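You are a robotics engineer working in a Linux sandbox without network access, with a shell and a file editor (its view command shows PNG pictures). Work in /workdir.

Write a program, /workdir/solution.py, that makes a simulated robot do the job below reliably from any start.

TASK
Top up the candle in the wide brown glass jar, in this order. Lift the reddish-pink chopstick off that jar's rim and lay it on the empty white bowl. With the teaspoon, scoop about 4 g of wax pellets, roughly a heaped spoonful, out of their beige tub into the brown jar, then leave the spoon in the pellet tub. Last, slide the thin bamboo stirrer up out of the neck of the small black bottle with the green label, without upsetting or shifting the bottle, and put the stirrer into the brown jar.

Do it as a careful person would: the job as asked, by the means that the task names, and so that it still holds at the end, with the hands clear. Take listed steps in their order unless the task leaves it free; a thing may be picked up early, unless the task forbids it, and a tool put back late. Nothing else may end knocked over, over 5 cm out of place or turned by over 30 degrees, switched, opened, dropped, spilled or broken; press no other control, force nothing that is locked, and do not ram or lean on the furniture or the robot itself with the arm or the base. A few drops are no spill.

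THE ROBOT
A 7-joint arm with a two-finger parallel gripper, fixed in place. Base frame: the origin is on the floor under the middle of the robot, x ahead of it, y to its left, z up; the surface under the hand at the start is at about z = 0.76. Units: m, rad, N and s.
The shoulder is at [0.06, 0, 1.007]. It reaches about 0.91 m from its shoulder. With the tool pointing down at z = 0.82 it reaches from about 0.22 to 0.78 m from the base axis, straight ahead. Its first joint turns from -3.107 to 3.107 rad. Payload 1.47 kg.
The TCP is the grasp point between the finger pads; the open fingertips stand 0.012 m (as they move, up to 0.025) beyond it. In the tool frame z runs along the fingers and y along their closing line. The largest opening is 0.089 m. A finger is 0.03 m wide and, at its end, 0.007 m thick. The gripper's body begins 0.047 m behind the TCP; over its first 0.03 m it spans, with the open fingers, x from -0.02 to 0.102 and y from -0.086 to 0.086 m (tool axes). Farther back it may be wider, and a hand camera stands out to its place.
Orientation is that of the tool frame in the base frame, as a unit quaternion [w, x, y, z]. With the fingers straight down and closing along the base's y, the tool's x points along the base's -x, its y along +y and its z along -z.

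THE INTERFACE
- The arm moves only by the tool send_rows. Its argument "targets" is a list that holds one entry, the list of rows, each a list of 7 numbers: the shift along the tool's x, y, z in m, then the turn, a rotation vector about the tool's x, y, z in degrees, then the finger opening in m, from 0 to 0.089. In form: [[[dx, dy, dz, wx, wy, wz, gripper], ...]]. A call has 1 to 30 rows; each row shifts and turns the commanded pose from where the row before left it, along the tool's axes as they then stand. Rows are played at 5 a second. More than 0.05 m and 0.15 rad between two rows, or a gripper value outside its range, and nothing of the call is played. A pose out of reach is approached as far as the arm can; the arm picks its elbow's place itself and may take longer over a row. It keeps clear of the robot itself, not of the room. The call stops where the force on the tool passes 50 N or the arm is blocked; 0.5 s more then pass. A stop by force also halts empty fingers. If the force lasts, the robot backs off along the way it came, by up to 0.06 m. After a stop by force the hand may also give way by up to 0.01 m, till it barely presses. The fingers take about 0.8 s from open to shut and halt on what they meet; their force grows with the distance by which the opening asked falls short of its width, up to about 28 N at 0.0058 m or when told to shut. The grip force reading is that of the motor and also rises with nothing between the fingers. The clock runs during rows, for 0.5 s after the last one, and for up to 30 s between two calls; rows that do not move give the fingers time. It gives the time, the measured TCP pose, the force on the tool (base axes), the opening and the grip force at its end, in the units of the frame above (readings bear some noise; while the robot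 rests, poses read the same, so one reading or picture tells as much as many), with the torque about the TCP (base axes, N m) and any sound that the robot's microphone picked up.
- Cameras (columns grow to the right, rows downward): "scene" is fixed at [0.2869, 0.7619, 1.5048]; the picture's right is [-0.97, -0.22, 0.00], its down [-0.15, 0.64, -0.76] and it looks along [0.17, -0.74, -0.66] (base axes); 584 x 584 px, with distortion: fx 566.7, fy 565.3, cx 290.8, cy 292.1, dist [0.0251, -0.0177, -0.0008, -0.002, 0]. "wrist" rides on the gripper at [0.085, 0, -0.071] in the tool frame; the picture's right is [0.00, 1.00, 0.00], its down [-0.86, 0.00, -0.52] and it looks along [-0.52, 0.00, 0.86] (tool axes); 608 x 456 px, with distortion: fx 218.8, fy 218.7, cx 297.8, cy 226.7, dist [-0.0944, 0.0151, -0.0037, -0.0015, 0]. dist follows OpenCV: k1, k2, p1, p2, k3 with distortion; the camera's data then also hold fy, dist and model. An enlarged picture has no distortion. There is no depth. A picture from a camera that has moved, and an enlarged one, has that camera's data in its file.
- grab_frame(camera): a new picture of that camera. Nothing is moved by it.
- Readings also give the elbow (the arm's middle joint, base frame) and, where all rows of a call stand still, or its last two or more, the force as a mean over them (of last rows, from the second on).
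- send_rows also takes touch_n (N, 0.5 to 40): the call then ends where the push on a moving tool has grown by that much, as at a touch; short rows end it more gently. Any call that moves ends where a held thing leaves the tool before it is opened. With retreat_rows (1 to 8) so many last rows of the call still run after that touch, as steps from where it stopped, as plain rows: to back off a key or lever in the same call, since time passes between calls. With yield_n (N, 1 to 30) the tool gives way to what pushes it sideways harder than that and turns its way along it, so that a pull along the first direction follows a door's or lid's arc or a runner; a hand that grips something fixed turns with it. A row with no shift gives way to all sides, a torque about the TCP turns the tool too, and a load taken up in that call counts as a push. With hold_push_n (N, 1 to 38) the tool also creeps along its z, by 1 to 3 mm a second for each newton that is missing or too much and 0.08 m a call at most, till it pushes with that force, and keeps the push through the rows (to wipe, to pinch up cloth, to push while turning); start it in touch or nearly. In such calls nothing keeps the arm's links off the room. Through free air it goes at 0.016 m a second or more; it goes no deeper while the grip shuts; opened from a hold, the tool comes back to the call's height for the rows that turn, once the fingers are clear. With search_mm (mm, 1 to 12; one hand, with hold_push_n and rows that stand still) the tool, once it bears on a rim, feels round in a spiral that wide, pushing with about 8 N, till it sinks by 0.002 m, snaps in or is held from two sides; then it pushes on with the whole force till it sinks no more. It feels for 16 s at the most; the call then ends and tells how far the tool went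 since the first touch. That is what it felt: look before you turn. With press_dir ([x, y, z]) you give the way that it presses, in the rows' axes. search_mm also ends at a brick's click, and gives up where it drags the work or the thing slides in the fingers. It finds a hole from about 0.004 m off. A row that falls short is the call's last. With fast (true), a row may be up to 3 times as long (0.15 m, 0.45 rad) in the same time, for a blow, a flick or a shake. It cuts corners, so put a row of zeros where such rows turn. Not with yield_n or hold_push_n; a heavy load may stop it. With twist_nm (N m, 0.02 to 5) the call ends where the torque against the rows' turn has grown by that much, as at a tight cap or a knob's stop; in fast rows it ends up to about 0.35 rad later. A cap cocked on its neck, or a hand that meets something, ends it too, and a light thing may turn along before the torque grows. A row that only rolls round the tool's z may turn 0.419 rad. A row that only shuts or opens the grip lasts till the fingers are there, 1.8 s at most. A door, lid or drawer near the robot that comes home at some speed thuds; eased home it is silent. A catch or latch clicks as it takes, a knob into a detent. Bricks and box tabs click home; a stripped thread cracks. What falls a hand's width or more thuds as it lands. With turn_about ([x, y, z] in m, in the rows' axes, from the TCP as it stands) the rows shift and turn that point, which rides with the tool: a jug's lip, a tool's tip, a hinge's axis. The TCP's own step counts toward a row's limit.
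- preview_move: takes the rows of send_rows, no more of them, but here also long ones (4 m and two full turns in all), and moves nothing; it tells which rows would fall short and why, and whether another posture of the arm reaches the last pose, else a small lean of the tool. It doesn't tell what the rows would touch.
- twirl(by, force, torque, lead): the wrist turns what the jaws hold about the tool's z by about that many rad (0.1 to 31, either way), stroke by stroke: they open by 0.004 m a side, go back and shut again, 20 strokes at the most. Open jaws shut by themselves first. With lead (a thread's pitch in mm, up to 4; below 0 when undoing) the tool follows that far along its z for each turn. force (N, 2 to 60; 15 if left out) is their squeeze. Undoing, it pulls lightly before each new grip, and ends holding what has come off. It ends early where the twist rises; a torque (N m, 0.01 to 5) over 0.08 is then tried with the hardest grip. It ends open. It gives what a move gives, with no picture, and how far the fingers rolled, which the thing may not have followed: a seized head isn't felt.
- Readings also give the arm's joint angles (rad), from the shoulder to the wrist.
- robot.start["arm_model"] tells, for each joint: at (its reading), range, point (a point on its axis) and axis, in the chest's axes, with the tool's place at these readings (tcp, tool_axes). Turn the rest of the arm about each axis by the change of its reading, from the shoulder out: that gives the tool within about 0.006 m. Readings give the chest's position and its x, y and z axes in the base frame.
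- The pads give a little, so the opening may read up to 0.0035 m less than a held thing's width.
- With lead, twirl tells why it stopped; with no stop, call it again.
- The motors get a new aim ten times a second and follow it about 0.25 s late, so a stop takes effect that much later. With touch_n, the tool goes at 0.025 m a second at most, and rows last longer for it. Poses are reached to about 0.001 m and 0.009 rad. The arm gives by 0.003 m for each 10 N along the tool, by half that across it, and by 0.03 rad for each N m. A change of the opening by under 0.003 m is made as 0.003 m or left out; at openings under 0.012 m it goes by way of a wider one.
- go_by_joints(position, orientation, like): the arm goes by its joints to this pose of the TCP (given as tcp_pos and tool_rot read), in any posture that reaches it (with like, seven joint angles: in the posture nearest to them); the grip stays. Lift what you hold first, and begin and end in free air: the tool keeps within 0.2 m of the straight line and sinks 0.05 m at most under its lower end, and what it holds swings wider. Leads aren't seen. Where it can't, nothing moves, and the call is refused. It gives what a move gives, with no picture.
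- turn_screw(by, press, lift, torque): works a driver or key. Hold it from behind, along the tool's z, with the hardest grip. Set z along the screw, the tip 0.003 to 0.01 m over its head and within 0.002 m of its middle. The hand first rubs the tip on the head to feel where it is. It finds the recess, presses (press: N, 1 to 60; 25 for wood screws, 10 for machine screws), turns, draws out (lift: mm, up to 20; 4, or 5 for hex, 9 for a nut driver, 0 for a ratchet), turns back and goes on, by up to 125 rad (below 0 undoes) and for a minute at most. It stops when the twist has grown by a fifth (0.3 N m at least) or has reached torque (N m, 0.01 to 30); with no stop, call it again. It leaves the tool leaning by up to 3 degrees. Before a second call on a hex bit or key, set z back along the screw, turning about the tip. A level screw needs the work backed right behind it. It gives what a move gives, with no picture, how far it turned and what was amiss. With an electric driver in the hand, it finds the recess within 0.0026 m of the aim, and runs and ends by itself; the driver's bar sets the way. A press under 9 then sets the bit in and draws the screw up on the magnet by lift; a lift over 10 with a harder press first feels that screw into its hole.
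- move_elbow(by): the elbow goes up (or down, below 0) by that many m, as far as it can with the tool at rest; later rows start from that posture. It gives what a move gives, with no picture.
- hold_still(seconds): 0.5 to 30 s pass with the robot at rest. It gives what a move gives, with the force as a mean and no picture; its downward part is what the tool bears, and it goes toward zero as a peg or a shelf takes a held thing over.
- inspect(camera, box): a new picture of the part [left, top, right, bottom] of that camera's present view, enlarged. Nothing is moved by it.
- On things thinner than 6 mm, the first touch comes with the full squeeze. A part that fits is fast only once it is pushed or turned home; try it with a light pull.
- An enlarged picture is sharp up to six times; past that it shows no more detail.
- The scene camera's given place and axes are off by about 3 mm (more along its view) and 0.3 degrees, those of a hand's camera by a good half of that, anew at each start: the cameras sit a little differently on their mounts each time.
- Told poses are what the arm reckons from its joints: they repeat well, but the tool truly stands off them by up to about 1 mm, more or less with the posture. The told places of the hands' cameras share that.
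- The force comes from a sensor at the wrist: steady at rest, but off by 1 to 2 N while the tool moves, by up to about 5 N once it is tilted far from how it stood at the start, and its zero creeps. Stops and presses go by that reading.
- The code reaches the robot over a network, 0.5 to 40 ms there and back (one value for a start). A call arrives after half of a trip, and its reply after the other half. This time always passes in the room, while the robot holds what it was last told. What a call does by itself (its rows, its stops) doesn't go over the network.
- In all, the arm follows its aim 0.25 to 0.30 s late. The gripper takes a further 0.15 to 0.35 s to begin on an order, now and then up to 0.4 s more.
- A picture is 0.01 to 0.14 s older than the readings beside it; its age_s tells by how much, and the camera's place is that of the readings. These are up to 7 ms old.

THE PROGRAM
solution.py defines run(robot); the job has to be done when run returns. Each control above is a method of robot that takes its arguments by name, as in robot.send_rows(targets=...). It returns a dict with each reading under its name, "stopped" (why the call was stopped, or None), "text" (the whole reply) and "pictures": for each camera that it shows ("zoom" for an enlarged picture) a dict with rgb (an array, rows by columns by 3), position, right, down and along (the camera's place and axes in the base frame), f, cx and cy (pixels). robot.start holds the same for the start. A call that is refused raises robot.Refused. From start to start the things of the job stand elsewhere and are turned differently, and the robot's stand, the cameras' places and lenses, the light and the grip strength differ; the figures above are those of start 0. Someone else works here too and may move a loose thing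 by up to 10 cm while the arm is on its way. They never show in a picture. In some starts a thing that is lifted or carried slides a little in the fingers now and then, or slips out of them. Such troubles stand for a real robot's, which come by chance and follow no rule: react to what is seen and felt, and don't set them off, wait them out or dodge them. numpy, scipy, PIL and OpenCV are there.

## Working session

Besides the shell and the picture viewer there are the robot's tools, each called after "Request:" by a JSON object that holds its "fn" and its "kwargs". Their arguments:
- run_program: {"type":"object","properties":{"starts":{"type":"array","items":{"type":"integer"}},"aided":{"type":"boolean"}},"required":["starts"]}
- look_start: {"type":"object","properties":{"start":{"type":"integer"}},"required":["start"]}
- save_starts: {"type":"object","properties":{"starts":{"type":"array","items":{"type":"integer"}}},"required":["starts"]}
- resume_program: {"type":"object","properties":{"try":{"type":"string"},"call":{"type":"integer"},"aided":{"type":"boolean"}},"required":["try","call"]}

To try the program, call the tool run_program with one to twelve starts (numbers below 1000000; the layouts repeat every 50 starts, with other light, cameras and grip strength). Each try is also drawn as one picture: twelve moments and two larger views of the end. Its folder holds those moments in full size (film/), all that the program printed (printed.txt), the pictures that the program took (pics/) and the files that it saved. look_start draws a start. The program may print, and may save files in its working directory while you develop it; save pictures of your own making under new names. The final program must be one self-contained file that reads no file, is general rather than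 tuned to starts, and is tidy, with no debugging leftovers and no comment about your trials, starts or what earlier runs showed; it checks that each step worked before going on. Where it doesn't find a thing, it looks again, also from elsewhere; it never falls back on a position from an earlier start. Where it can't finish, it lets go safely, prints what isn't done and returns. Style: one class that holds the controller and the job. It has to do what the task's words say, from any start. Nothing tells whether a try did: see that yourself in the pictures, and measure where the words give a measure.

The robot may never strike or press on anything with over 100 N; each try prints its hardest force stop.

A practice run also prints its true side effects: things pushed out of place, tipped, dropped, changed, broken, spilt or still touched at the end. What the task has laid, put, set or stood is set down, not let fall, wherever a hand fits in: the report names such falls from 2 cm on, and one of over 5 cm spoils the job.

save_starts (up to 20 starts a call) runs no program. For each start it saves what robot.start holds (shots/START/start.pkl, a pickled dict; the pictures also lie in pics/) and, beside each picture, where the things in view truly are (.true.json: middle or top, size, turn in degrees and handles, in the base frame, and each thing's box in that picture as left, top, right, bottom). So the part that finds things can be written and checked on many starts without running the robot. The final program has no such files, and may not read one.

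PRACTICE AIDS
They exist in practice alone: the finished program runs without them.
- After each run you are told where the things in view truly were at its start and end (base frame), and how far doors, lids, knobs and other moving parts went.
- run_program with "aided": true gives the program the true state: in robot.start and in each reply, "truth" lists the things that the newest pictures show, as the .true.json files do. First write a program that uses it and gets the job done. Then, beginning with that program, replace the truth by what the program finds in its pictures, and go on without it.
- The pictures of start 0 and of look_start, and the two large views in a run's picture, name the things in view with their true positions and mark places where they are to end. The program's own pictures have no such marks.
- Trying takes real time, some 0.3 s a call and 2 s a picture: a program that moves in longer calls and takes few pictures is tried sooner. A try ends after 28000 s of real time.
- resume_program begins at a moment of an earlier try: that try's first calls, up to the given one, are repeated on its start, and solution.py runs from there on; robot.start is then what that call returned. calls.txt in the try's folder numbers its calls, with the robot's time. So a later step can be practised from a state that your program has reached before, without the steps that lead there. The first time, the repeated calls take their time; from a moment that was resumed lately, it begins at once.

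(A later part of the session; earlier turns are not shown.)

```bash
cd /workdir; cat src/a_head.py src/a2_pic.py src/a3_class.py
```

```text
"""Tops up a candle: chopstick onto the bowl, a spoonful of pellets and the stirrer into the jar.

Poses are 4 x 4 matrices in the base frame, lengths are in m and angles in degrees.
"""

from itertools import product

import cv2
import numpy as np
from scipy.spatial.transform import Rotation

TABLE = 0.76
FREE_AIR = TABLE + 0.21
UP = np.array([0.0, 0.0, 1.0])

# The post at the back of the robot's stand, and the room that the arm's middle line leaves it.
POST = np.array([-0.095, 0.16])
POST_ROOM = 0.11

FINGER_TIP = 0.025
WIDE_OPEN = 0.089
AJAR = 0.026

# Straight edges of a wide-open finger in the tool frame, with y counted from its pad.
FINGER_EDGES = np.array([
    [(0.0108, 0.0, 0.0105), (-0.0112, 0.0, 0.0105)], [(-0.0137, 0.0, 0.008), (-0.0137, 0.0, -0.016)],
    [(0.0133, 0.009, 0.010), (0.0133, 0.009, -0.002)], [(0.0133, 0.003, 0.0128), (0.0133, 0.008, 0.0128)]])

# Round things as (radius, height) outlines; a vessel's outline ends at its rim.
OUTLINES = {
    "bowl": [(0.0, 0.008), (0.028, 0.008), (0.064, 0.056)],
    "tub": [(0.052, 0.0), (0.057, 0.088)],
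    "jar": [(0.061, 0.0), (0.061, 0.055), (0.050, 0.066), (0.050, 0.079)],
}
WICK = [(0.006, 0.0), (0.006, 0.113), (0.0, 0.113)]
BOTTLE = [(0.013, 0.0), (0.013, 0.06)]
RINGS = {"bowl": [(0.064, 0.054)], "tub": [(0.0572, 0.087)],
         "jar": [(0.0612, 0.054), (0.0607, 0.003), (0.0618, 0.048), (0.049, 0.081)]}
RIM = {name: TABLE + outline[-1][1] for name, outline in OUTLINES.items()}

# Sticks as (length, radius).
STICKS = {"chopstick": (0.215, 0.0036), "stirrer": (0.15, 0.0025)}

# Thin things as (radius, the mix of light, red and yellow in which they stand out).
STREAKS = {"chopstick": (0.0036, (0, 5, -3.5)), "stirrer": (0.0025, (2, -4, 0)),
           "stirrer in wax": (0.0025, (2, -2, -2)), "handle": (0.004, (1.2, -2, -6))}

# What is to lean in a vessel, and the stretch of it before and after the rim that shows well.
LEANERS = {"jar": ("stirrer in wax", (-0.035, 0.015)), "tub": ("handle", (-0.012, 0.025))}

# Pale areas on the jar's floor as seen from above, in square millimetres.
WICK_AREA = 210
AREA_PER_GRAM = 230

# The spoon as (along, half width, height) from the middle of its bowl's brim, lying on the table.
SPOON_BRIM = 0.010
SPOON_HANDLE = np.array([
    (-0.117, 0.0010, -0.0075), (-0.115, 0.0034, -0.0078), (-0.110, 0.0046, -0.0082),
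    (-0.097, 0.0046, -0.0078), (-0.087, 0.0042, -0.0060), (-0.077, 0.0038, -0.0037),
    (-0.057, 0.0028, -0.0005), (-0.040, 0.0022, 0.0024), (-0.030, 0.0022, 0.0030),
    (-0.025, 0.0027, 0.0022)])
SPOON_BOWL = np.array([
    (-0.0225, 0.0034, 0.0015), (-0.0190, 0.0079, 0.0008), (-0.0140, 0.0114, 0.0),
    (-0.0080, 0.0137, -0.0005), (0.0, 0.0144, -0.0007), (0.0070, 0.0135, -0.0007),
    (0.0130, 0.0110, -0.0005), (0.0190, 0.0078, 0.0), (0.0225, 0.0040, 0.0),
    (0.0233, 0.0010, 0.0)])
SPOON_GRIP = -0.052
SPOON_TAIL = -0.104

# The spoon's ways in the tub, as (forward of its middle, over its rim, pitch).
SCOOP = [(-0.005, 0.045, 0), (-0.010, 0.012, 48), (-0.010, -0.018, 48), (0.004, -0.038, 46),
         (0.025, -0.038, 37), (0.027, -0.028, 30), (0.027, -0.017, 22), (0.024, -0.007, 15),
         (0.018, 0.004, 8), (0.010, 0.018, -2), (0.000, 0.045, -2)]
REST = [(0.0, 0.045, 0), (0.004, 0.010, 32), (0.010, -0.015, 32), (0.024, -0.029, 29)]


# -------------------------------------------------------------------- poses

def unit(vector):
    vector = np.asarray(vector, float)
    return vector / np.linalg.norm(vector, axis=-1, keepdims=True)


def shift(*offset):
    pose = np.eye(4)
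    pose[:3, 3] = np.ravel(offset)
    return pose


def turn(axis, angle):
    axis = np.eye(3)["xyz".index(axis)] if isinstance(axis, str) else unit(axis)
    pose = np.eye(4)
    pose[:3, :3] = cv2.Rodrigues(axis * np.radians(angle))[0]
    return pose


def inverse(pose):
    return np.linalg.inv(pose)


def apply(pose, points):
    return np.asarray(points, float) @ pose[:3, :3].T + pose[:3, 3]


def heading(vector):
    return np.degrees(np.arctan2(vector[1], vector[0]))


def gap(first, second):
    """The distance and the angle between two poses."""
    cosine = (np.trace(first[:3, :3].T @ second[:3, :3]) - 1) / 2
    return np.linalg.norm(first[:3, 3] - second[:3, 3]), np.degrees(np.arccos(np.clip(cosine, -1, 1)))


def blend(first, second, share):
    pose = np.eye(4)
    twist = Rotation.from_matrix(first[:3, :3].T @ second[:3, :3]).as_rotvec()
    pose[:3, :3] = first[:3, :3] @ Rotation.from_rotvec(twist * share).as_matrix()
    pose[:3, 3] = first[:3, 3] + share * (second[:3, 3] - first[:3, 3])
    return pose


def subdivide(poses, step, angle):
    """The poses after the first, with enough between them to keep to this step and angle."""
    path = []
    for first, second in zip(poses, poses[1:]):
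        distance, rotation = gap(first, second)
        count = max(1, int(np.ceil(max(distance / step, rotation / angle))))
        path += [blend(first, second, k / count) for k in range(1, count)] + [second]
    return path


def hand(azimuth, lean=0.0):
    """Fingers down, the camera toward the azimuth, the fingertips leaning that way too."""
    return turn("z", azimuth) @ turn("y", -lean) @ turn("x", 180)


def along(origin, direction):
    """A stick's frame: x along it and z as near to up as can be."""
    direction = unit(direction)
    return shift(origin) @ turn("z", heading(direction)) @ turn("y", -np.degrees(np.arcsin(direction[2])))


# -------------------------------------------------------------------- reading pictures

def develop(picture):
    """Adds the layers that the scores read: colour (light, red, yellow, roughness) and edges."""
    red, green, blue = np.moveaxis(np.log(picture["rgb"].astype(np.float32) + 20), 2, 0)
    colour = cv2.GaussianBlur(np.dstack([(red + green + blue) / 3, red - green, green - blue]), (0, 0), 0.7)
    slope = (cv2.Sobel(colour, -1, 1, 0) + 1j * cv2.Sobel(colour, -1, 0, 1)) / 8
    energy, grain = (np.abs(slope) ** 2).sum(2), (slope ** 2).sum(2)
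    grain = np.dstack([grain.real, grain.imag])
    edges = grain / (cv2.dilate(energy, np.ones((3, 3))) + 2e-4)[..., None]
    lined = np.linalg.norm(cv2.GaussianBlur(grain, (0, 0), 2), axis=2)
    rough = np.sqrt(np.maximum(cv2.GaussianBlur(energy, (0, 0), 2) - lined, 0))
    return {"fy": picture["f"], "dist": np.zeros(5), **picture, "position": np.array(picture["position"]),
            "axes": np.array([picture["right"], picture["down"], picture["along"]]),
            "colour": np.dstack([colour, rough]), "edges": edges}


def project(picture, points):
    """The columns and rows at which a picture shows the points."""
    x, y, z = np.moveaxis(((points - picture["position"]) @ picture["axes"].T).astype(np.float32), -1, 0)
    z = np.maximum(z, 0.47 * np.hypot(x, y) + 1e-6)
    x, y = x / z, y / z
    k1, k2, p1, p2, k3 = map(float, picture["dist"])
    square = x * x + y * y
    scale = 1 + square * (k1 + square * (k2 + square * k3)) + 2 * (p1 * y + p2 * x)
    return (picture["cx"] - 0.5 + picture["f"] * (x * scale + p2 * square),
            picture["cy"] - 0.5 + picture["fy"] * (y * scale + p1 * square))


def read(layer, columns, rows):
    """A layer's channels at these places; not a number where they are out of sight."""
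    count = columns.size
    maps = [np.resize(part, (count // 1024 + 1, 1024)) for part in (columns, rows)]
    values = cv2.remap(layer, *maps, cv2.INTER_LINEAR, borderValue=(np.nan,) * 4)
    return values.reshape(-1, layer.shape[2])[:count].T.reshape(-1, *columns.shape)


def colours(picture, points):
    return read(picture["colour"], *project(picture, points))


def average(values):
    """The mean along the last axis of what is in sight, or not a number if that is too little."""
    seen = np.isfinite(values).sum(-1)
    return np.nansum(values, -1) / np.where(3 * seen > values.shape[-1], seen, np.nan)


def match(picture, outlines):
    """How well edges run along outlines (..., point, xyz), from about 0 to 1."""
    columns, rows = project(picture, outlines)
    across, down = np.gradient(columns, axis=-1), np.gradient(rows, axis=-1)
    real, imaginary = read(picture["edges"], columns, rows)
    agreement = real * (down * down - across * across) - 2 * imaginary * across * down
    agreement /= across * across + down * down + 1e-9
    return np.nansum(agreement, -1) / np.maximum(np.isfinite(agreement).sum(-1), 0.7 * rows.shape[-1])


def pixel_size(picture, point):
    return np.linalg.norm(point - picture["position"]) / picture["f"]


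def lattice(*ranges):
    return np.stack(np.meshgrid(*ranges, indexing="ij"), -1).reshape(-1, len(ranges))


def patch(centre, radius, step):
    """Places (x, y) that cover a disc."""
    offsets = lattice(*[np.arange(-(radius // step), radius // step + 1) * step] * 2)
    return centre[:2] + offsets[np.linalg.norm(offsets, axis=1) <= radius]


def circle(radius, height, count):
    angles = np.linspace(0, 2 * np.pi, count, endpoint=False)
    return np.c_[radius * np.cos(angles), radius * np.sin(angles), np.full(count, height)]


def placed(shape, places, plane=shift(0, 0, TABLE)):
    """A shape at each of the places (x, y) or (x, y, angle) in a plane."""
    spin = np.exp(1j * np.radians(places[:, 2:])) if places.shape[1] > 2 else 1.0
    flat = (shape[:, 0] + 1j * shape[:, 1]) * spin + places[:, :1] + 1j * places[:, 1:2]
    return apply(plane, np.stack([flat.real, flat.imag, np.broadcast_to(shape[:, 2], flat.shape)], -1))


def turned(places, step):
    """Each of the places (x, y) at every azimuth."""
    azimuths = np.arange(0, 360, step)
    return np.c_[np.repeat(places, len(azimuths), axis=0), np.tile(azimuths, len(places))]


def rate(score, guesses):
    parts = [score(guesses[begin:begin + 10000]) for begin in range(0, len(guesses), 10000)]
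    return np.nan_to_num(np.concatenate(parts), nan=-9.0)


def best(score, guesses, count):
    return guesses[np.argsort(-rate(score, guesses))[:count]]


def climb(score, guess, steps):
    """The top of the score next to the guess, as (score, place)."""
    moves = lattice(*[(0.0, -step, step) for step in steps])
    for _ in range(4):
        for _ in range(12):
            values = rate(score, guess + moves)
            guess = guess + moves[values.argmax()]
            if not values.argmax():
                break
        moves = moves / 2
    return values.max(), guess


def peaks(score, guesses, steps, count=1):
    """The highest tops of the score that lie apart, as (score, place)."""
    guesses, tops = best(score, guesses, 3000), []
    while len(guesses) and len(tops) < count + 2:
        tops.append(climb(score, guesses[0], steps))
        guesses = guesses[np.linalg.norm(guesses[:, :2] - guesses[0, :2], axis=1) > 8 * steps[0]]
    return sorted(tops, key=lambda top: -top[0])[:count]


def vessel_looks(picture, name, places):
    """From -1 to 1: whether what stands at the places has this vessel's colour and texture."""
    radius, height = RINGS[name][0]
    inside = np.vstack([circle(0.016, height - 0.015, 5), circle(0.033, height - 0.015, 10)])
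    if name == "jar":
        inside = circle(0.057, 0.058, 16)
    light, red, yellow, rough = average(colours(picture, placed(inside, places)))
    if name == "bowl":
        signs = [(0.04 - rough) / 0.02, (0.3 - red - yellow) / 0.1, (light - 4.8) / 0.2]
    elif name == "tub":
        signs = [(rough - 0.05) / 0.02, (0.25 - red) / 0.1, (light - 4.3) / 0.2, (yellow - 0.02) / 0.05]
    else:
        around = average(colours(picture, placed(circle(radius + 0.025, height / 2, 12), places))[0])
        signs = [(around - light - 0.05) / 0.3, (4.65 - light) / 0.3, (red + yellow - 0.15) / 0.1]
    return np.clip(np.min(signs, axis=0), -1, 1)


def silhouette(picture, name, places, count):
    """For each direction, the point of a vessel's rings that shows farthest out."""
    rings = np.array([placed(circle(*ring, count), places) for ring in RINGS[name]])
    sight = rings - picture["position"]
    outward = (sight * circle(1, 0, count)).sum(-1) / -sight[..., 2]
    return np.take_along_axis(rings, outward.argmax(0)[None, ..., None], 0)[0]


def vessels_in(picture, name, centre, radius, count=1):
    """The likeliest places of a vessel around the centre, as (score, place)."""
    def looks(places):
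        return vessel_looks(picture, name, places)

    def score(places, points=64):
        return match(picture, silhouette(picture, name, places, points)) + 0.3 * (looks(places) - 1)

    step = max(0.001, 1.3 * pixel_size(picture, np.r_[centre[:2], RIM[name]]))
    guesses = patch(centre, radius, step)
    guesses = np.vstack([guesses[rate(looks, guesses) > 0], centre[:2]])
    return peaks(score, best(lambda places: score(places, 16), guesses, 2000), (step, step), count)


def spoon_outline(begin=0, fineness=2):
    side = np.vstack([SPOON_HANDLE[begin:], SPOON_BOWL])
    side = np.linspace(side[:-1], side[1:], fineness, endpoint=False, axis=1).reshape(-1, 3)
    return np.vstack([side, side[::-1] * (1, -1, 1)])


def shade(picture, shape, places):
    """How light and how colourful the picture is on a shape."""
    light, red, yellow, _ = colours(picture, placed(shape + UP * SPOON_BRIM, places))
    return average(light), average(np.abs(red) + np.abs(yellow))


def spoons_in(picture, centre, radius, count=1):
    """The likeliest places (x, y, azimuth) of the spoon's bowl around the centre, as (score, place)."""
    def steel(inside, around, places):
        light, colour = shade(picture, inside, places)
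        outer_light, outer_colour = shade(picture, around, places)
        return np.min([1.5 * (outer_colour - colour), 1.0 - 3 * colour, 0.8 - 2 * (outer_light - light)], axis=0)

    def bowl(places):
        return steel(circle(0.008, 0, 8), circle(0.03, 0, 12), places)

    def looks(places):
        whole = np.vstack([SPOON_HANDLE[2:] * (1, 0, 1), circle(0.009, 0, 10) * (1.7, 1, 1)])
        beside = np.vstack([SPOON_HANDLE[2:], SPOON_BOWL[::2]]) + (0, 0.007, 0)
        return np.minimum(bowl(places), steel(whole, np.vstack([beside, beside * (1, -1, 1)]), places))

    def score(places):
        outline = placed(spoon_outline() + UP * SPOON_BRIM, places)
        return match(picture, outline) + np.clip(looks(places), -0.3, 0.3) - 0.3

    step = 1.3 * pixel_size(picture, np.r_[centre[:2], TABLE])
    guesses = best(looks, turned(best(bowl, patch(centre, radius, 0.004), 1500), 4), 5000)
    tops = [peaks(score, turned(patch(place, 0.012, 0.8 * step), 2), (step / 2, step / 2, 1.0))[0]
            for _, place in peaks(score, guesses, (step, step, 1.5), count + 1)]
    return sorted(tops, key=lambda top: -top[0])[:count]


def spoon_near(picture, place):
    """The spoon's outline right by a place (x, y, azimuth), as (score, place)."""
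    offsets = lattice(*[np.arange(-0.007, 0.0075, 0.001)] * 2, np.arange(-6, 6.5, 1.5))
    return peaks(lambda places: match(picture, placed(spoon_outline() + UP * SPOON_BRIM, places)),
                 place + offsets, (0.0005, 0.0005, 0.7))[0]


def held_spoon(picture, spoon):
    """How the spoon has turned and slid between the pads, as (score, change to its pose)."""
    pivot = shift(SPOON_GRIP, 0, 0) @ turn("x", 90)
    shape, plane = apply(inverse(pivot), spoon_outline(8, 4)), spoon @ pivot

    def score(moves):
        return match(picture, placed(shape, moves * (1, 0, 1), plane) + moves[:, 1, None, None] * plane[:3, 2])

    moves = lattice(np.arange(-0.012, 0.0125, 0.001), np.arange(-0.002, 0.0022, 0.0005), np.arange(-20, 21, 2))
    value, (slide, aside, pitch) = peaks(score, moves, (0.0005, 0.0003, 1.0))[0]
    return value, pivot @ shift(slide, 0, aside) @ turn("z", pitch) @ inverse(pivot)


def pale_places(picture, jar):
    """What the pellets and the wick cover of the jar's dark floor, as places 1 mm apart from its middle."""
    places = patch(np.zeros(2), 0.042, 0.001)
    floor = colours(picture, np.insert(jar + places, 2, TABLE + 0.012, axis=1))[0]
    glass = np.nanmedian(colours(picture, placed(circle(0.057, 0.058, 32), jar[None]))[0])
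    return places[floor > min(np.nanpercentile(floor, 20), glass + 0.25) + 0.4]


def ridge(picture, name, ends, count=40):
    """From -1 to 1: how much of the way between pairs of ends runs along this kind of stick."""
    first, second = ends[..., :1, :], ends[..., 1:, :]
    points = first + (np.arange(count)[:, None] + 0.5) / count * (second - first)
    sight = points - picture["position"]
    side = unit(np.cross(second - first, sight))
    radius, tint = STREAKS[name]
    outer = 1.4 * radius + np.linalg.norm(sight, axis=-1, keepdims=True) / picture["f"]
    left, near, far, right = (np.tensordot(tint, colours(picture, points + offset * side)[:3], 1)
                              for offset in (-outer, -0.4 * radius, 0.4 * radius, outer))
    return np.nan_to_num(np.tanh(np.minimum(near - left, far - right))).mean(-1)


def stick_score(picture, name, ends):
    """Highest where the ends are those of the stick, or of the part of it that shows."""
    columns, rows = project(picture, ends)
    length = np.hypot(np.diff(columns), np.diff(rows))[..., 0] * pixel_size(picture, ends.mean((0, 1)))
    return (ridge(picture, name, ends, 100) - 0.25) * length


def sticks_in(picture, name, centre, radius, count=1):
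    """The likeliest sticks around the centre, as (score, their ends as if at the centre's height)."""
    piece = np.outer((-0.2, 0.2), (STICKS[name][0], 0, 0)) + UP * (centre[2] - TABLE)

    def spot(places):
        tint = np.tensordot(STREAKS[name][1], colours(picture, placed(cross, places))[:3], 1)
        return tint[:, 0] - tint[:, 1:].reshape(-1, 2, 2).max(2).min(1)

    def ends(guesses):
        return np.insert(guesses.reshape(-1, 2, 2), 2, centre[2], axis=2)

    def score(guesses):
        return stick_score(picture, name, ends(guesses))

    cross = np.vstack([(0, 0, piece[0, 2]), circle(0.01, piece[0, 2], 4)[[0, 2, 1, 3]]])
    guesses = turned(best(spot, patch(centre, radius, 0.002), 1500), 6)
    found = []
    for _, place in peaks(lambda places: ridge(picture, name, placed(piece, places), 12),
                          guesses[guesses[:, 2] < 180], (0.003, 0.003, 2), count + 2):
        first, second = placed(piece, place[None])[0, :, :2]
        spans = lattice(np.arange(-2, 0.5, 0.1), np.arange(0.55, 3, 0.1))
        guess = best(score, (first + spans[..., None] * (second - first)).reshape(-1, 4), 1)[0]
        value, guess = climb(score, guess, (0.002,) * 4)
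        found.append((value / STICKS[name][0], ends(guess)[0]))
    return sorted(found, key=lambda top: -top[0])[:count]


def triangulate(first, second, name, ends):
    """Slides a stick's ends along the first picture's lines of sight to where the second shows it."""
    def at(heights):
        sight = ends - first["position"]
        return first["position"] + sight * ((heights - first["position"][2]) / sight[:, 2])[..., None]

    def score(heights):
        return stick_score(second, name, at(heights))

    levels = np.arange(TABLE - 0.01, TABLE + 0.18, 0.003)
    heights = peaks(score, lattice(levels, levels), (0.002, 0.002))[0][1]
    for level in np.array([TABLE, RIM["bowl"], RIM["jar"]]) + STICKS[name][1]:
        if np.abs(heights - level).max() < 0.008:
            heights = np.full(2, level)
    return ridge(second, name, at(heights)), at(heights)


def bottle_looks(picture, places):
    """From -1 to 1: whether a small dark bottle with a green label stands at the places."""
    label, glass = (np.median(colours(picture, placed(circle(0.009, height, 9), places)), axis=-1)
                    for height in (0.014, 0.037))
    around = average(colours(picture, placed(circle(0.03, 0.028, 12), places))[0])
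    signs = [(around - np.maximum(label[0], glass[0]) - 0.15) / 0.5, (0.28 - glass[1]) / 0.12,
             (label[2] - label[1]) / 0.1]
    return np.clip(np.min(signs, axis=0), -1, 1)


def bottle_in(picture, guesses):
    """The likeliest place of the bottle with the stirrer in it, as (score, place)."""
    stirrer = np.array([(0.004, 0, 0.065), (0.019, 0, 0.148)])

    def score(places):
        return np.minimum(bottle_looks(picture, places), ridge(picture, "stirrer", placed(stirrer, places), 12))

    guesses = best(lambda places: bottle_looks(picture, places), guesses, 1000)
    return peaks(score, turned(guesses, 20), (0.003, 0.003, 10))[0]


def standing_stirrer(pictures, bottle):
    """The stirrer in a bottle near this place as (score, its points at the neck and the top)."""
    def ends(guesses):
        return np.insert(guesses.reshape(-1, 2, 2), 2, TABLE + np.array([0.062, 0.149]), axis=2)

    def score(guesses):
        return np.mean([ridge(picture, "stirrer", ends(guesses), 20) for picture in pictures], axis=0)

    def sharper(guesses):
        points, total = np.linspace(*np.moveaxis(ends(guesses), 1, 0), 40, axis=1), score(guesses)
        for picture, radius in product(pictures, np.array([1, -1]) * STICKS["stirrer"][1]):
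            side = unit(np.cross(points[:, -1:] - points[:, :1], points - picture["position"]))
            total += match(picture, points + radius * side) / len(pictures)
        return total

    offsets = lattice(*[np.arange(-0.012, 0.013, 0.003)] * 2, *[np.arange(-0.021, 0.022, 0.003)] * 2)
    offsets[:, 2:] += offsets[:, :2]
    guess = peaks(sharper, best(score, np.tile(bottle[:2], 2) + offsets, 200), (0.001,) * 4)[0][1][None]
    return score(guess)[0], ends(guess)[0]


def leans_on_rim(picture, vessel, centre):
    """From -1 to 1: whether the thing that belongs in a vessel leans out over its rim."""
    (radius, height), (name, stretch) = OUTLINES[vessel][-1], LEANERS[vessel]
    piece = np.outer(stretch, (0.8, 0, 0.6)) + UP * (height + 0.003)
    rim = centre + circle(radius, 0, 360)[:, :2]
    places = np.vstack([np.c_[rim, np.arange(360) + askew] for askew in range(-40, 41, 4)])
    return ridge(picture, name, placed(piece, places), 20).max()


class CandleJob:
    """The controller and the job. A step that goes wrong raises RuntimeError and is tried again."""
```

```bash
cd /workdir; cat src/b_core.py
```

```text
    def __init__(self, robot):
        self.robot = robot
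        self.reading = robot.start
        self.pose = self.measured_pose()
        self.grip = min(WIDE_OPEN, robot.start["opening"])
        self.load_arm(robot.start)
        self.load_cameras(robot.start)
        self.overview = None    # the newest wide picture of the bench
        self.seen = {}          # where each thing was last seen
        self.vessels = {}       # the middles of bowl, tub and jar
        self.sticks = {}        # the frames of chopstick and stirrer
        self.spoon = None       # the frame of the spoon on the table
        self.bottle = None      # the middle of the stirrer's bottle
        self.pile = None        # the places in the jar that pellets cover
        self.held = None        # the name of the thing in the fingers
        self.hold = None        # the tool's pose in that thing's frame
        self.hidden = None      # (vessel, held thing) where the vessel is in place but out of view
        self.disturbed = False  # whether the spoon was moved or has fallen
        self.poured = False     # whether the spoon was tipped over the jar

    # ---------------------------------------------------------------- the arm's model

    def load_arm(self, start):
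        model = start["arm_model"]
        chest = shift(start["chest position"])
        chest[:3, :3] = np.transpose(start["chest axes"])
        self.joint_zero = np.array(model["at"])
        self.joint_range = np.array(model["range"])
        self.joint_points = apply(chest, model["point"])
        self.joint_axes = unit(model["axis"]) @ chest[:3, :3].T
        self.joint_cross = np.cross(np.eye(3), self.joint_axes[:, None])
        self.tool_zero = chest @ shift(model["tcp"])
        self.tool_zero[:3, :3] = Rotation.from_matrix(
            chest[:3, :3] @ np.transpose(model["tool_axes"])).as_matrix()
        self.shoulder = self.joint_points[1]

    def chain(self, joints):
        """The tool's pose and the joints' points and axes at these joint angles."""
        angles = (joints - self.joint_zero)[:, None, None]
        cross = self.joint_cross
        turns = np.eye(3) + np.sin(angles) * cross + (1 - np.cos(angles)) * (cross @ cross)
        link, points, axes = np.eye(4), np.empty((7, 3)), np.empty((7, 3))
        for k in range(7):
            points[k] = link[:3, :3] @ self.joint_points[k] + link[:3, 3]
            axes[k] = link[:3, :3] @ self.joint_axes[k]
            link[:3, :3] = link[:3, :3] @ turns[k]
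            link[:3, 3] = points[k] - link[:3, :3] @ self.joint_points[k]
        return link @ self.tool_zero, points, axes

    def post_room(self, joints):
        """The distance from the post to the upper arm and the forearm, which bulge to their right."""
        _, points, axes = self.chain(joints)
        line = np.linspace(points[[1, 3]], points[[3, 4]], 10) - 0.03 * axes[3]
        return np.linalg.norm(line[..., :2] - POST, axis=-1).min()

    def solve(self, pose, joints, relax=0.0):
        """Joint angles near these that reach the pose with some reserve, or None."""
        low, high = self.joint_range.T
        for count in range(45 if relax else 15):
            now, points, axes = self.chain(joints)
            jacobian = np.vstack([np.cross(axes, now[:3, 3] - points).T, 0.3 * axes.T])
            twist = cv2.Rodrigues(pose[:3, :3] @ now[:3, :3].T)[0].ravel()
            error = np.r_[pose[:3, 3] - now[:3, 3], 0.3 * twist]
            inverted = jacobian.T @ np.linalg.inv(jacobian @ jacobian.T + 2e-4 * np.eye(6))
            wish = 1.2 * (np.maximum(low + 0.3 - joints, 0) - np.maximum(joints - high + 0.3, 0))
            wish[2] -= relax * joints[2]
            change = inverted @ error + (wish - inverted @ jacobian @ wish) * (count < 35)
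            if np.linalg.norm(error) < 1e-3 and (not relax or np.abs(change).max() < 3e-3):
                return joints if joints[3] > 0.65 else None
            change *= min(1.0, 0.4 / np.abs(change).max())
            joints = np.clip(joints + change, low + 0.04, high - 0.04)
        return None

    def postures(self, pose):
        """Yields postures that reach the pose, the plainest first."""
        outward = self.outward(pose[:3, 3])
        roll = np.radians((outward - heading(pose[:3, 1]) + 90) % 360 - 180)
        outward = np.radians(outward)
        seeds = [(0.0, 0.0, roll)]
        seeds += [(side, 0.0, roll) for side in (0.9, -0.9)]
        seeds += [(side, -2.0 * side, roll + 2.0 * side) for side in (1.2, -1.2)]
        for swivel, forearm, wrist in seeds:
            wrist = np.clip((wrist + np.pi) % (2 * np.pi) - np.pi, -2.8, 2.8)
            seed = np.array([outward - 0.7 * swivel, 0.3, swivel, 1.6, forearm, 1.0, wrist])
            joints = self.solve(pose, seed, relax=0.02 if swivel else 0.3)
            if joints is not None and self.post_room(joints) > POST_ROOM + 0.015:
                yield joints

    def follow(self, joints, poses, room=POST_ROOM):
        """The posture after going through the poses, or None if the arm can't."""
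        for pose in subdivide([self.chain(joints)[0]] + list(poses), 0.05, 15):
            joints = self.solve(pose, joints)
            if joints is None or self.post_room(joints) < room:
                return None
        return joints

    def reachable(self, poses):
        """Whether the arm can go through the poses from its plainest posture at the first."""
        joints = next(self.postures(poses[0]), None)
        return joints is not None and self.follow(joints, poses[1:]) is not None

    def outward(self, point):
        return heading(np.asarray(point)[:2] - self.shoulder[:2])

    def within_reach(self, place):
        return 0.15 < np.linalg.norm(place[:2] - self.shoulder[:2]) < 0.95

    # ---------------------------------------------------------------- keeping clear

    @staticmethod
    def hand_points(opening):
        """Points on the fingers, their links, the gripper's body, the camera and the wrist."""
        half = opening / 2
        slices = [  # z, the values of x, the values of y (mirrored)
            (0.025, (-0.016, 0, 0.016), (half, half + 0.007)),
            (0.012, (-0.016, 0, 0.016), (half, half + 0.014)),
            (-0.005, (-0.016, 0.016), (half, half + 0.015)),
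            (-0.022, (-0.016, 0.016), (half, half + 0.017)),
            (-0.036, (-0.012, 0.012), (half + 0.015, half + 0.031)),
            (-0.050, (-0.008, 0.008), (half + 0.044,)),
            (-0.050, (-0.021, 0.021), (0, 0.025, 0.05)),
            (-0.066, (-0.008, 0.008), (half + 0.053,)),
            (-0.085, (-0.027, 0.027), (0.025, 0.053)),
            (-0.085, (-0.066, -0.04), (0.016,)),
            (-0.130, (-0.066,), (0.016,)),
            (-0.064, (0.097,), (0.014,)), (-0.077, (0.074,), (0.014,)),
            (-0.087, (0.112,), (0.014,)), (-0.100, (0.06, 0.09), (0.014,)),
            (-0.130, (-0.036, 0.036), (0, 0.05)),
            (-0.190, (-0.042, 0, 0.042), (0, 0.055)),
            (-0.260, (-0.05, 0, 0.05), (0, 0.05))]
        return np.array([(x, side * y, z) for z, xs, ys in slices
                         for x, y, side in product(xs, ys, (1, -1))])

    @staticmethod
    def distance_to_outline(points, centre, outline):
        local = np.c_[np.linalg.norm(points[:, :2] - centre[:2], axis=1), points[:, 2] - TABLE]
        nearest = np.inf
        for first, second in zip(np.array(outline), np.array(outline)[1:]):
            edge = second - first
            share = np.clip((local - first) @ edge / (edge @ edge), 0, 1)
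            nearest = min(nearest, np.linalg.norm(local - first - share[:, None] * edge, axis=1).min())
        return nearest

    def clearance(self, poses, shape, spare=()):
        """The least distance from a shape, taken through the poses, to the known things."""
        path = [poses[0]] + subdivide(poses, 0.012, 8)
        points = np.vstack([apply(pose, shape) for pose in path])
        solids = [(centre, OUTLINES[name]) for name, centre in self.vessels.items() if name not in spare]
        if "jar" in self.vessels and "wick" not in spare:
            solids.append((self.vessels["jar"], WICK))
        if self.bottle is not None and "bottle" not in spare:
            solids.append((self.bottle, BOTTLE))
        room = [self.distance_to_outline(points, centre, outline) for centre, outline in solids]
        if "table" not in spare:
            room.append(points[:, 2].min() - TABLE)
        for name, stick in self.sticks.items():
            if name not in spare and name != self.held:
                local = apply(inverse(stick), points)
                local[:, 0] -= np.clip(local[:, 0], 0, STICKS[name][0])
                room.append(np.linalg.norm(local, axis=1).min() - STICKS[name][1])
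        return min(room, default=np.inf)

    @staticmethod
    def shape_of(name):
        if name == "spoon":
            return np.vstack([SPOON_HANDLE, SPOON_BOWL, SPOON_BOWL * (1, -1, 1), (0, 0, -SPOON_BRIM)])
        return np.outer(np.linspace(0, STICKS[name][0], 30), (1, 0, 0))

    def tool_points(self):
        """Points on the hand and on what it holds, in the tool frame."""
        load = [apply(inverse(self.hold), self.shape_of(self.held))] if self.held else []
        return np.vstack([self.hand_points(self.grip), *load])

    def raised(self, pose):
        """The pose, lifted until the hand and what it holds are above everything on the table."""
        return shift(UP * max(0.0, FREE_AIR - apply(pose, self.tool_points())[:, 2].min())) @ pose

    def from_beside(self, poses):
        """The poses, led by one to the side, where the hand and its load don't hide what is below."""
        sideways = 0.085 * unit(poses[0][:3, 1] * (1, 1, 0))
        options = [shift(side * sideways + UP * 0.015) @ poses[0] for side in (1, -1)]
        beside = min(options, key=lambda pose: abs(np.linalg.norm((pose[:3, 3] - self.shoulder)[:2]) - 0.45))
        return [beside, *poses]

    # ---------------------------------------------------------------- moving

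    def measured_pose(self):
        pose = shift(self.reading["tcp_pos"])
        pose[:3, :3] = Rotation.from_quat(np.roll(self.reading["tool_rot"], -1)).as_matrix()
        return pose

    def joints(self):
        return np.array(self.reading["joint angles"])

    def rows(self, poses):
        rows = []
        for first, second in zip([self.pose] + poses, poses):
            step = inverse(first) @ second
            twist = Rotation.from_matrix(step[:3, :3]).as_rotvec(degrees=True)
            rows.append([*step[:3, 3].tolist(), *twist.tolist(), float(self.grip)])
        return rows

    def arrive(self, reading, goal):
        """Takes in a move's reading; tells whether the tool got to its goal."""
        self.reading = reading
        measured = self.measured_pose()
        distance, angle = gap(measured, goal)
        there = not reading["stopped"] and distance < 0.004 and angle < 1.5
        self.pose = blend(goal, measured, 0.5) if there else measured
        if self.held and reading["opening"] < 0.0015:
            name, self.held = self.held, None
            self.seen[name] = measured[:2, 3]
            raise RuntimeError(f"the {name} slipped out of the fingers")
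        return there

    def move(self, poses, step=0.03, angle=7.0, touch=None):
        """Goes through the poses. With touch (N), tells whether a touch ended the move."""
        path = subdivide([self.pose] + list(poses), step, angle)
        options = {"touch_n": touch} if touch else {}
        for begin in range(0, len(path), 30):
            part = path[begin:begin + 30]
            reading = self.robot.send_rows(targets=[self.rows(part)], **options)
            if not self.arrive(reading, part[-1]):
                if touch and reading["stopped"]:
                    return True
                if reading["stopped"] or gap(self.pose, part[-1])[0] > 0.012:
                    raise RuntimeError(reading["stopped"] or "the arm fell short")
        return False

    def creep(self, poses, step=0.005):
        """Goes slowly through the poses, where nothing is meant to be touched hard."""
        if self.move(poses, step, 3.0, touch=4.0):
            raise RuntimeError("the hand met something on its way")

    def touch_down(self, pose, step, force):
        """Goes toward the pose until something stops the tool twice at the same place."""
        place = None
        while self.move([pose], step, 2.0, touch=force):
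            if place is not None and gap(place, self.pose)[0] < 0.002:
                return True
            place = self.pose
        return False

    def feel_table(self, grasp):
        """Lowers the fingers to where they barely clear the table."""
        self.move([shift(UP * 0.006) @ grasp], 0.004)
        if not self.move([shift(UP * -0.006) @ grasp], 0.0015, touch=2.0):
            raise RuntimeError("the fingers didn't find the table")
        self.move([shift(UP * 0.0005) @ self.pose])

    def retreat(self, way, step):
        """Shifts the hand this way, drawing it in as well where the arm is too far stretched."""
        inward = -unit((self.pose[:3, 3] - self.shoulder) * (1, 1, 0))
        options = [shift(way + inward * distance) @ self.pose for distance in (0.0, 0.015, 0.03, 0.045, 0.06)]
        self.move([next((pose for pose in options if self.follow(self.joints(), [pose], room=0) is not None),
                        options[-1])], step)

    def rise(self):
        """Lifts the hand into free air."""
        height = self.raised(self.pose)[2, 3] - self.pose[2, 3]
        if height > 0.005:
            self.retreat(UP * height, 0.03)

    def can_move(self, poses):
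        """Asks the robot whether it can go through the poses from where it is."""
        reply = self.robot.preview_move(targets=[self.rows(list(poses))])
        return not str(reply.get("would fall short", "")).startswith("row")

    def swing_to(self, pose, joints):
        """Goes by the joints, with the upper arm upright on the way where it would sweep by the post."""
        rooms = [self.post_room(posture) for posture in np.linspace(self.joints(), joints, 12)]
        stations = []
        if min(rooms) < min(POST_ROOM, rooms[0]):
            upright = [end - min(end[1], 0) * np.array([0, 1, 0, -1, 0, 0, 0]) for end in (self.joints(), joints)]
            stations = [(self.chain(posture)[0], posture) for posture in upright]
        for goal, posture in [*stations, (pose, joints)]:
            orientation = np.roll(Rotation.from_matrix(goal[:3, :3]).as_quat(), 1)
            reading = self.robot.go_by_joints(
                position=goal[:3, 3].tolist(), orientation=orientation.tolist(), like=posture.tolist())
            if not self.arrive(reading, goal) and reading["stopped"]:
                raise RuntimeError(reading["stopped"])

    def travel(self, pose, then=()):
        """Goes by free air to the pose, in a posture from which the poses after it can be reached."""
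        above = self.raised(pose)
        self.rise()
        for joints in self.postures(above):
            if self.follow(joints, [pose, *then]) is None:
                continue
            try:
                self.swing_to(above, joints)
            except self.robot.Refused:
                continue
            if not then or self.can_move([pose, *then]):
                if gap(self.pose, pose)[0] > 0.002:
                    self.move([pose])
                return True
        return False

        self.grip = opening
        self.arrive(self.robot.send_rows(targets=[self.rows([self.pose] * 2)]), self.pose)
        return self.reading["opening"]

    def take(self, name, hold):
        """Shuts the fingers on a thing; hold is the tool's pose in that thing's frame."""
        if not 0.003 < self.set_grip(0.0) < 0.012:
            self.set_grip(AJAR)
            raise RuntimeError(f"the fingers missed the {name}")
        self.held, self.hold = name, hold

    def release(self):
        """Lets go and draws the fingers back."""
        self.held = None
        self.set_grip(0.018)
        self.robot.hold_still(seconds=0.5)
        self.retreat(-0.045 * self.pose[:3, 2], 0.006)

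    def lay_down(self):
        """Sets what is held down on a bare part of the table, as level as the hand allows."""
        shape = self.tool_points()
        lean = np.clip(np.degrees(np.arcsin(self.hold[0, 2] * np.sign(self.hold[0, 0]))), -25, 25)
        for place, swing in product(self.bare_places(), (0, 90, -90, 180)):
            pose = hand(self.outward(place) + swing, lean)
            middle = apply(pose @ inverse(self.hold), self.shape_of(self.held)).mean(0)
            pose = shift(*(place - middle[:2]), TABLE - apply(pose, shape)[:, 2].min()) @ pose
            if (self.clearance([pose], shape, ("table",)) > 0.03 and self.travel(shift(UP * 0.03) @ pose, [pose])
                    and self.touch_down(shift(UP * -0.015) @ pose, 0.003, 2.0)):
                self.seen[self.held] = place
                return self.release()
        raise RuntimeError(f"there is no bare place for the {self.held}")
```

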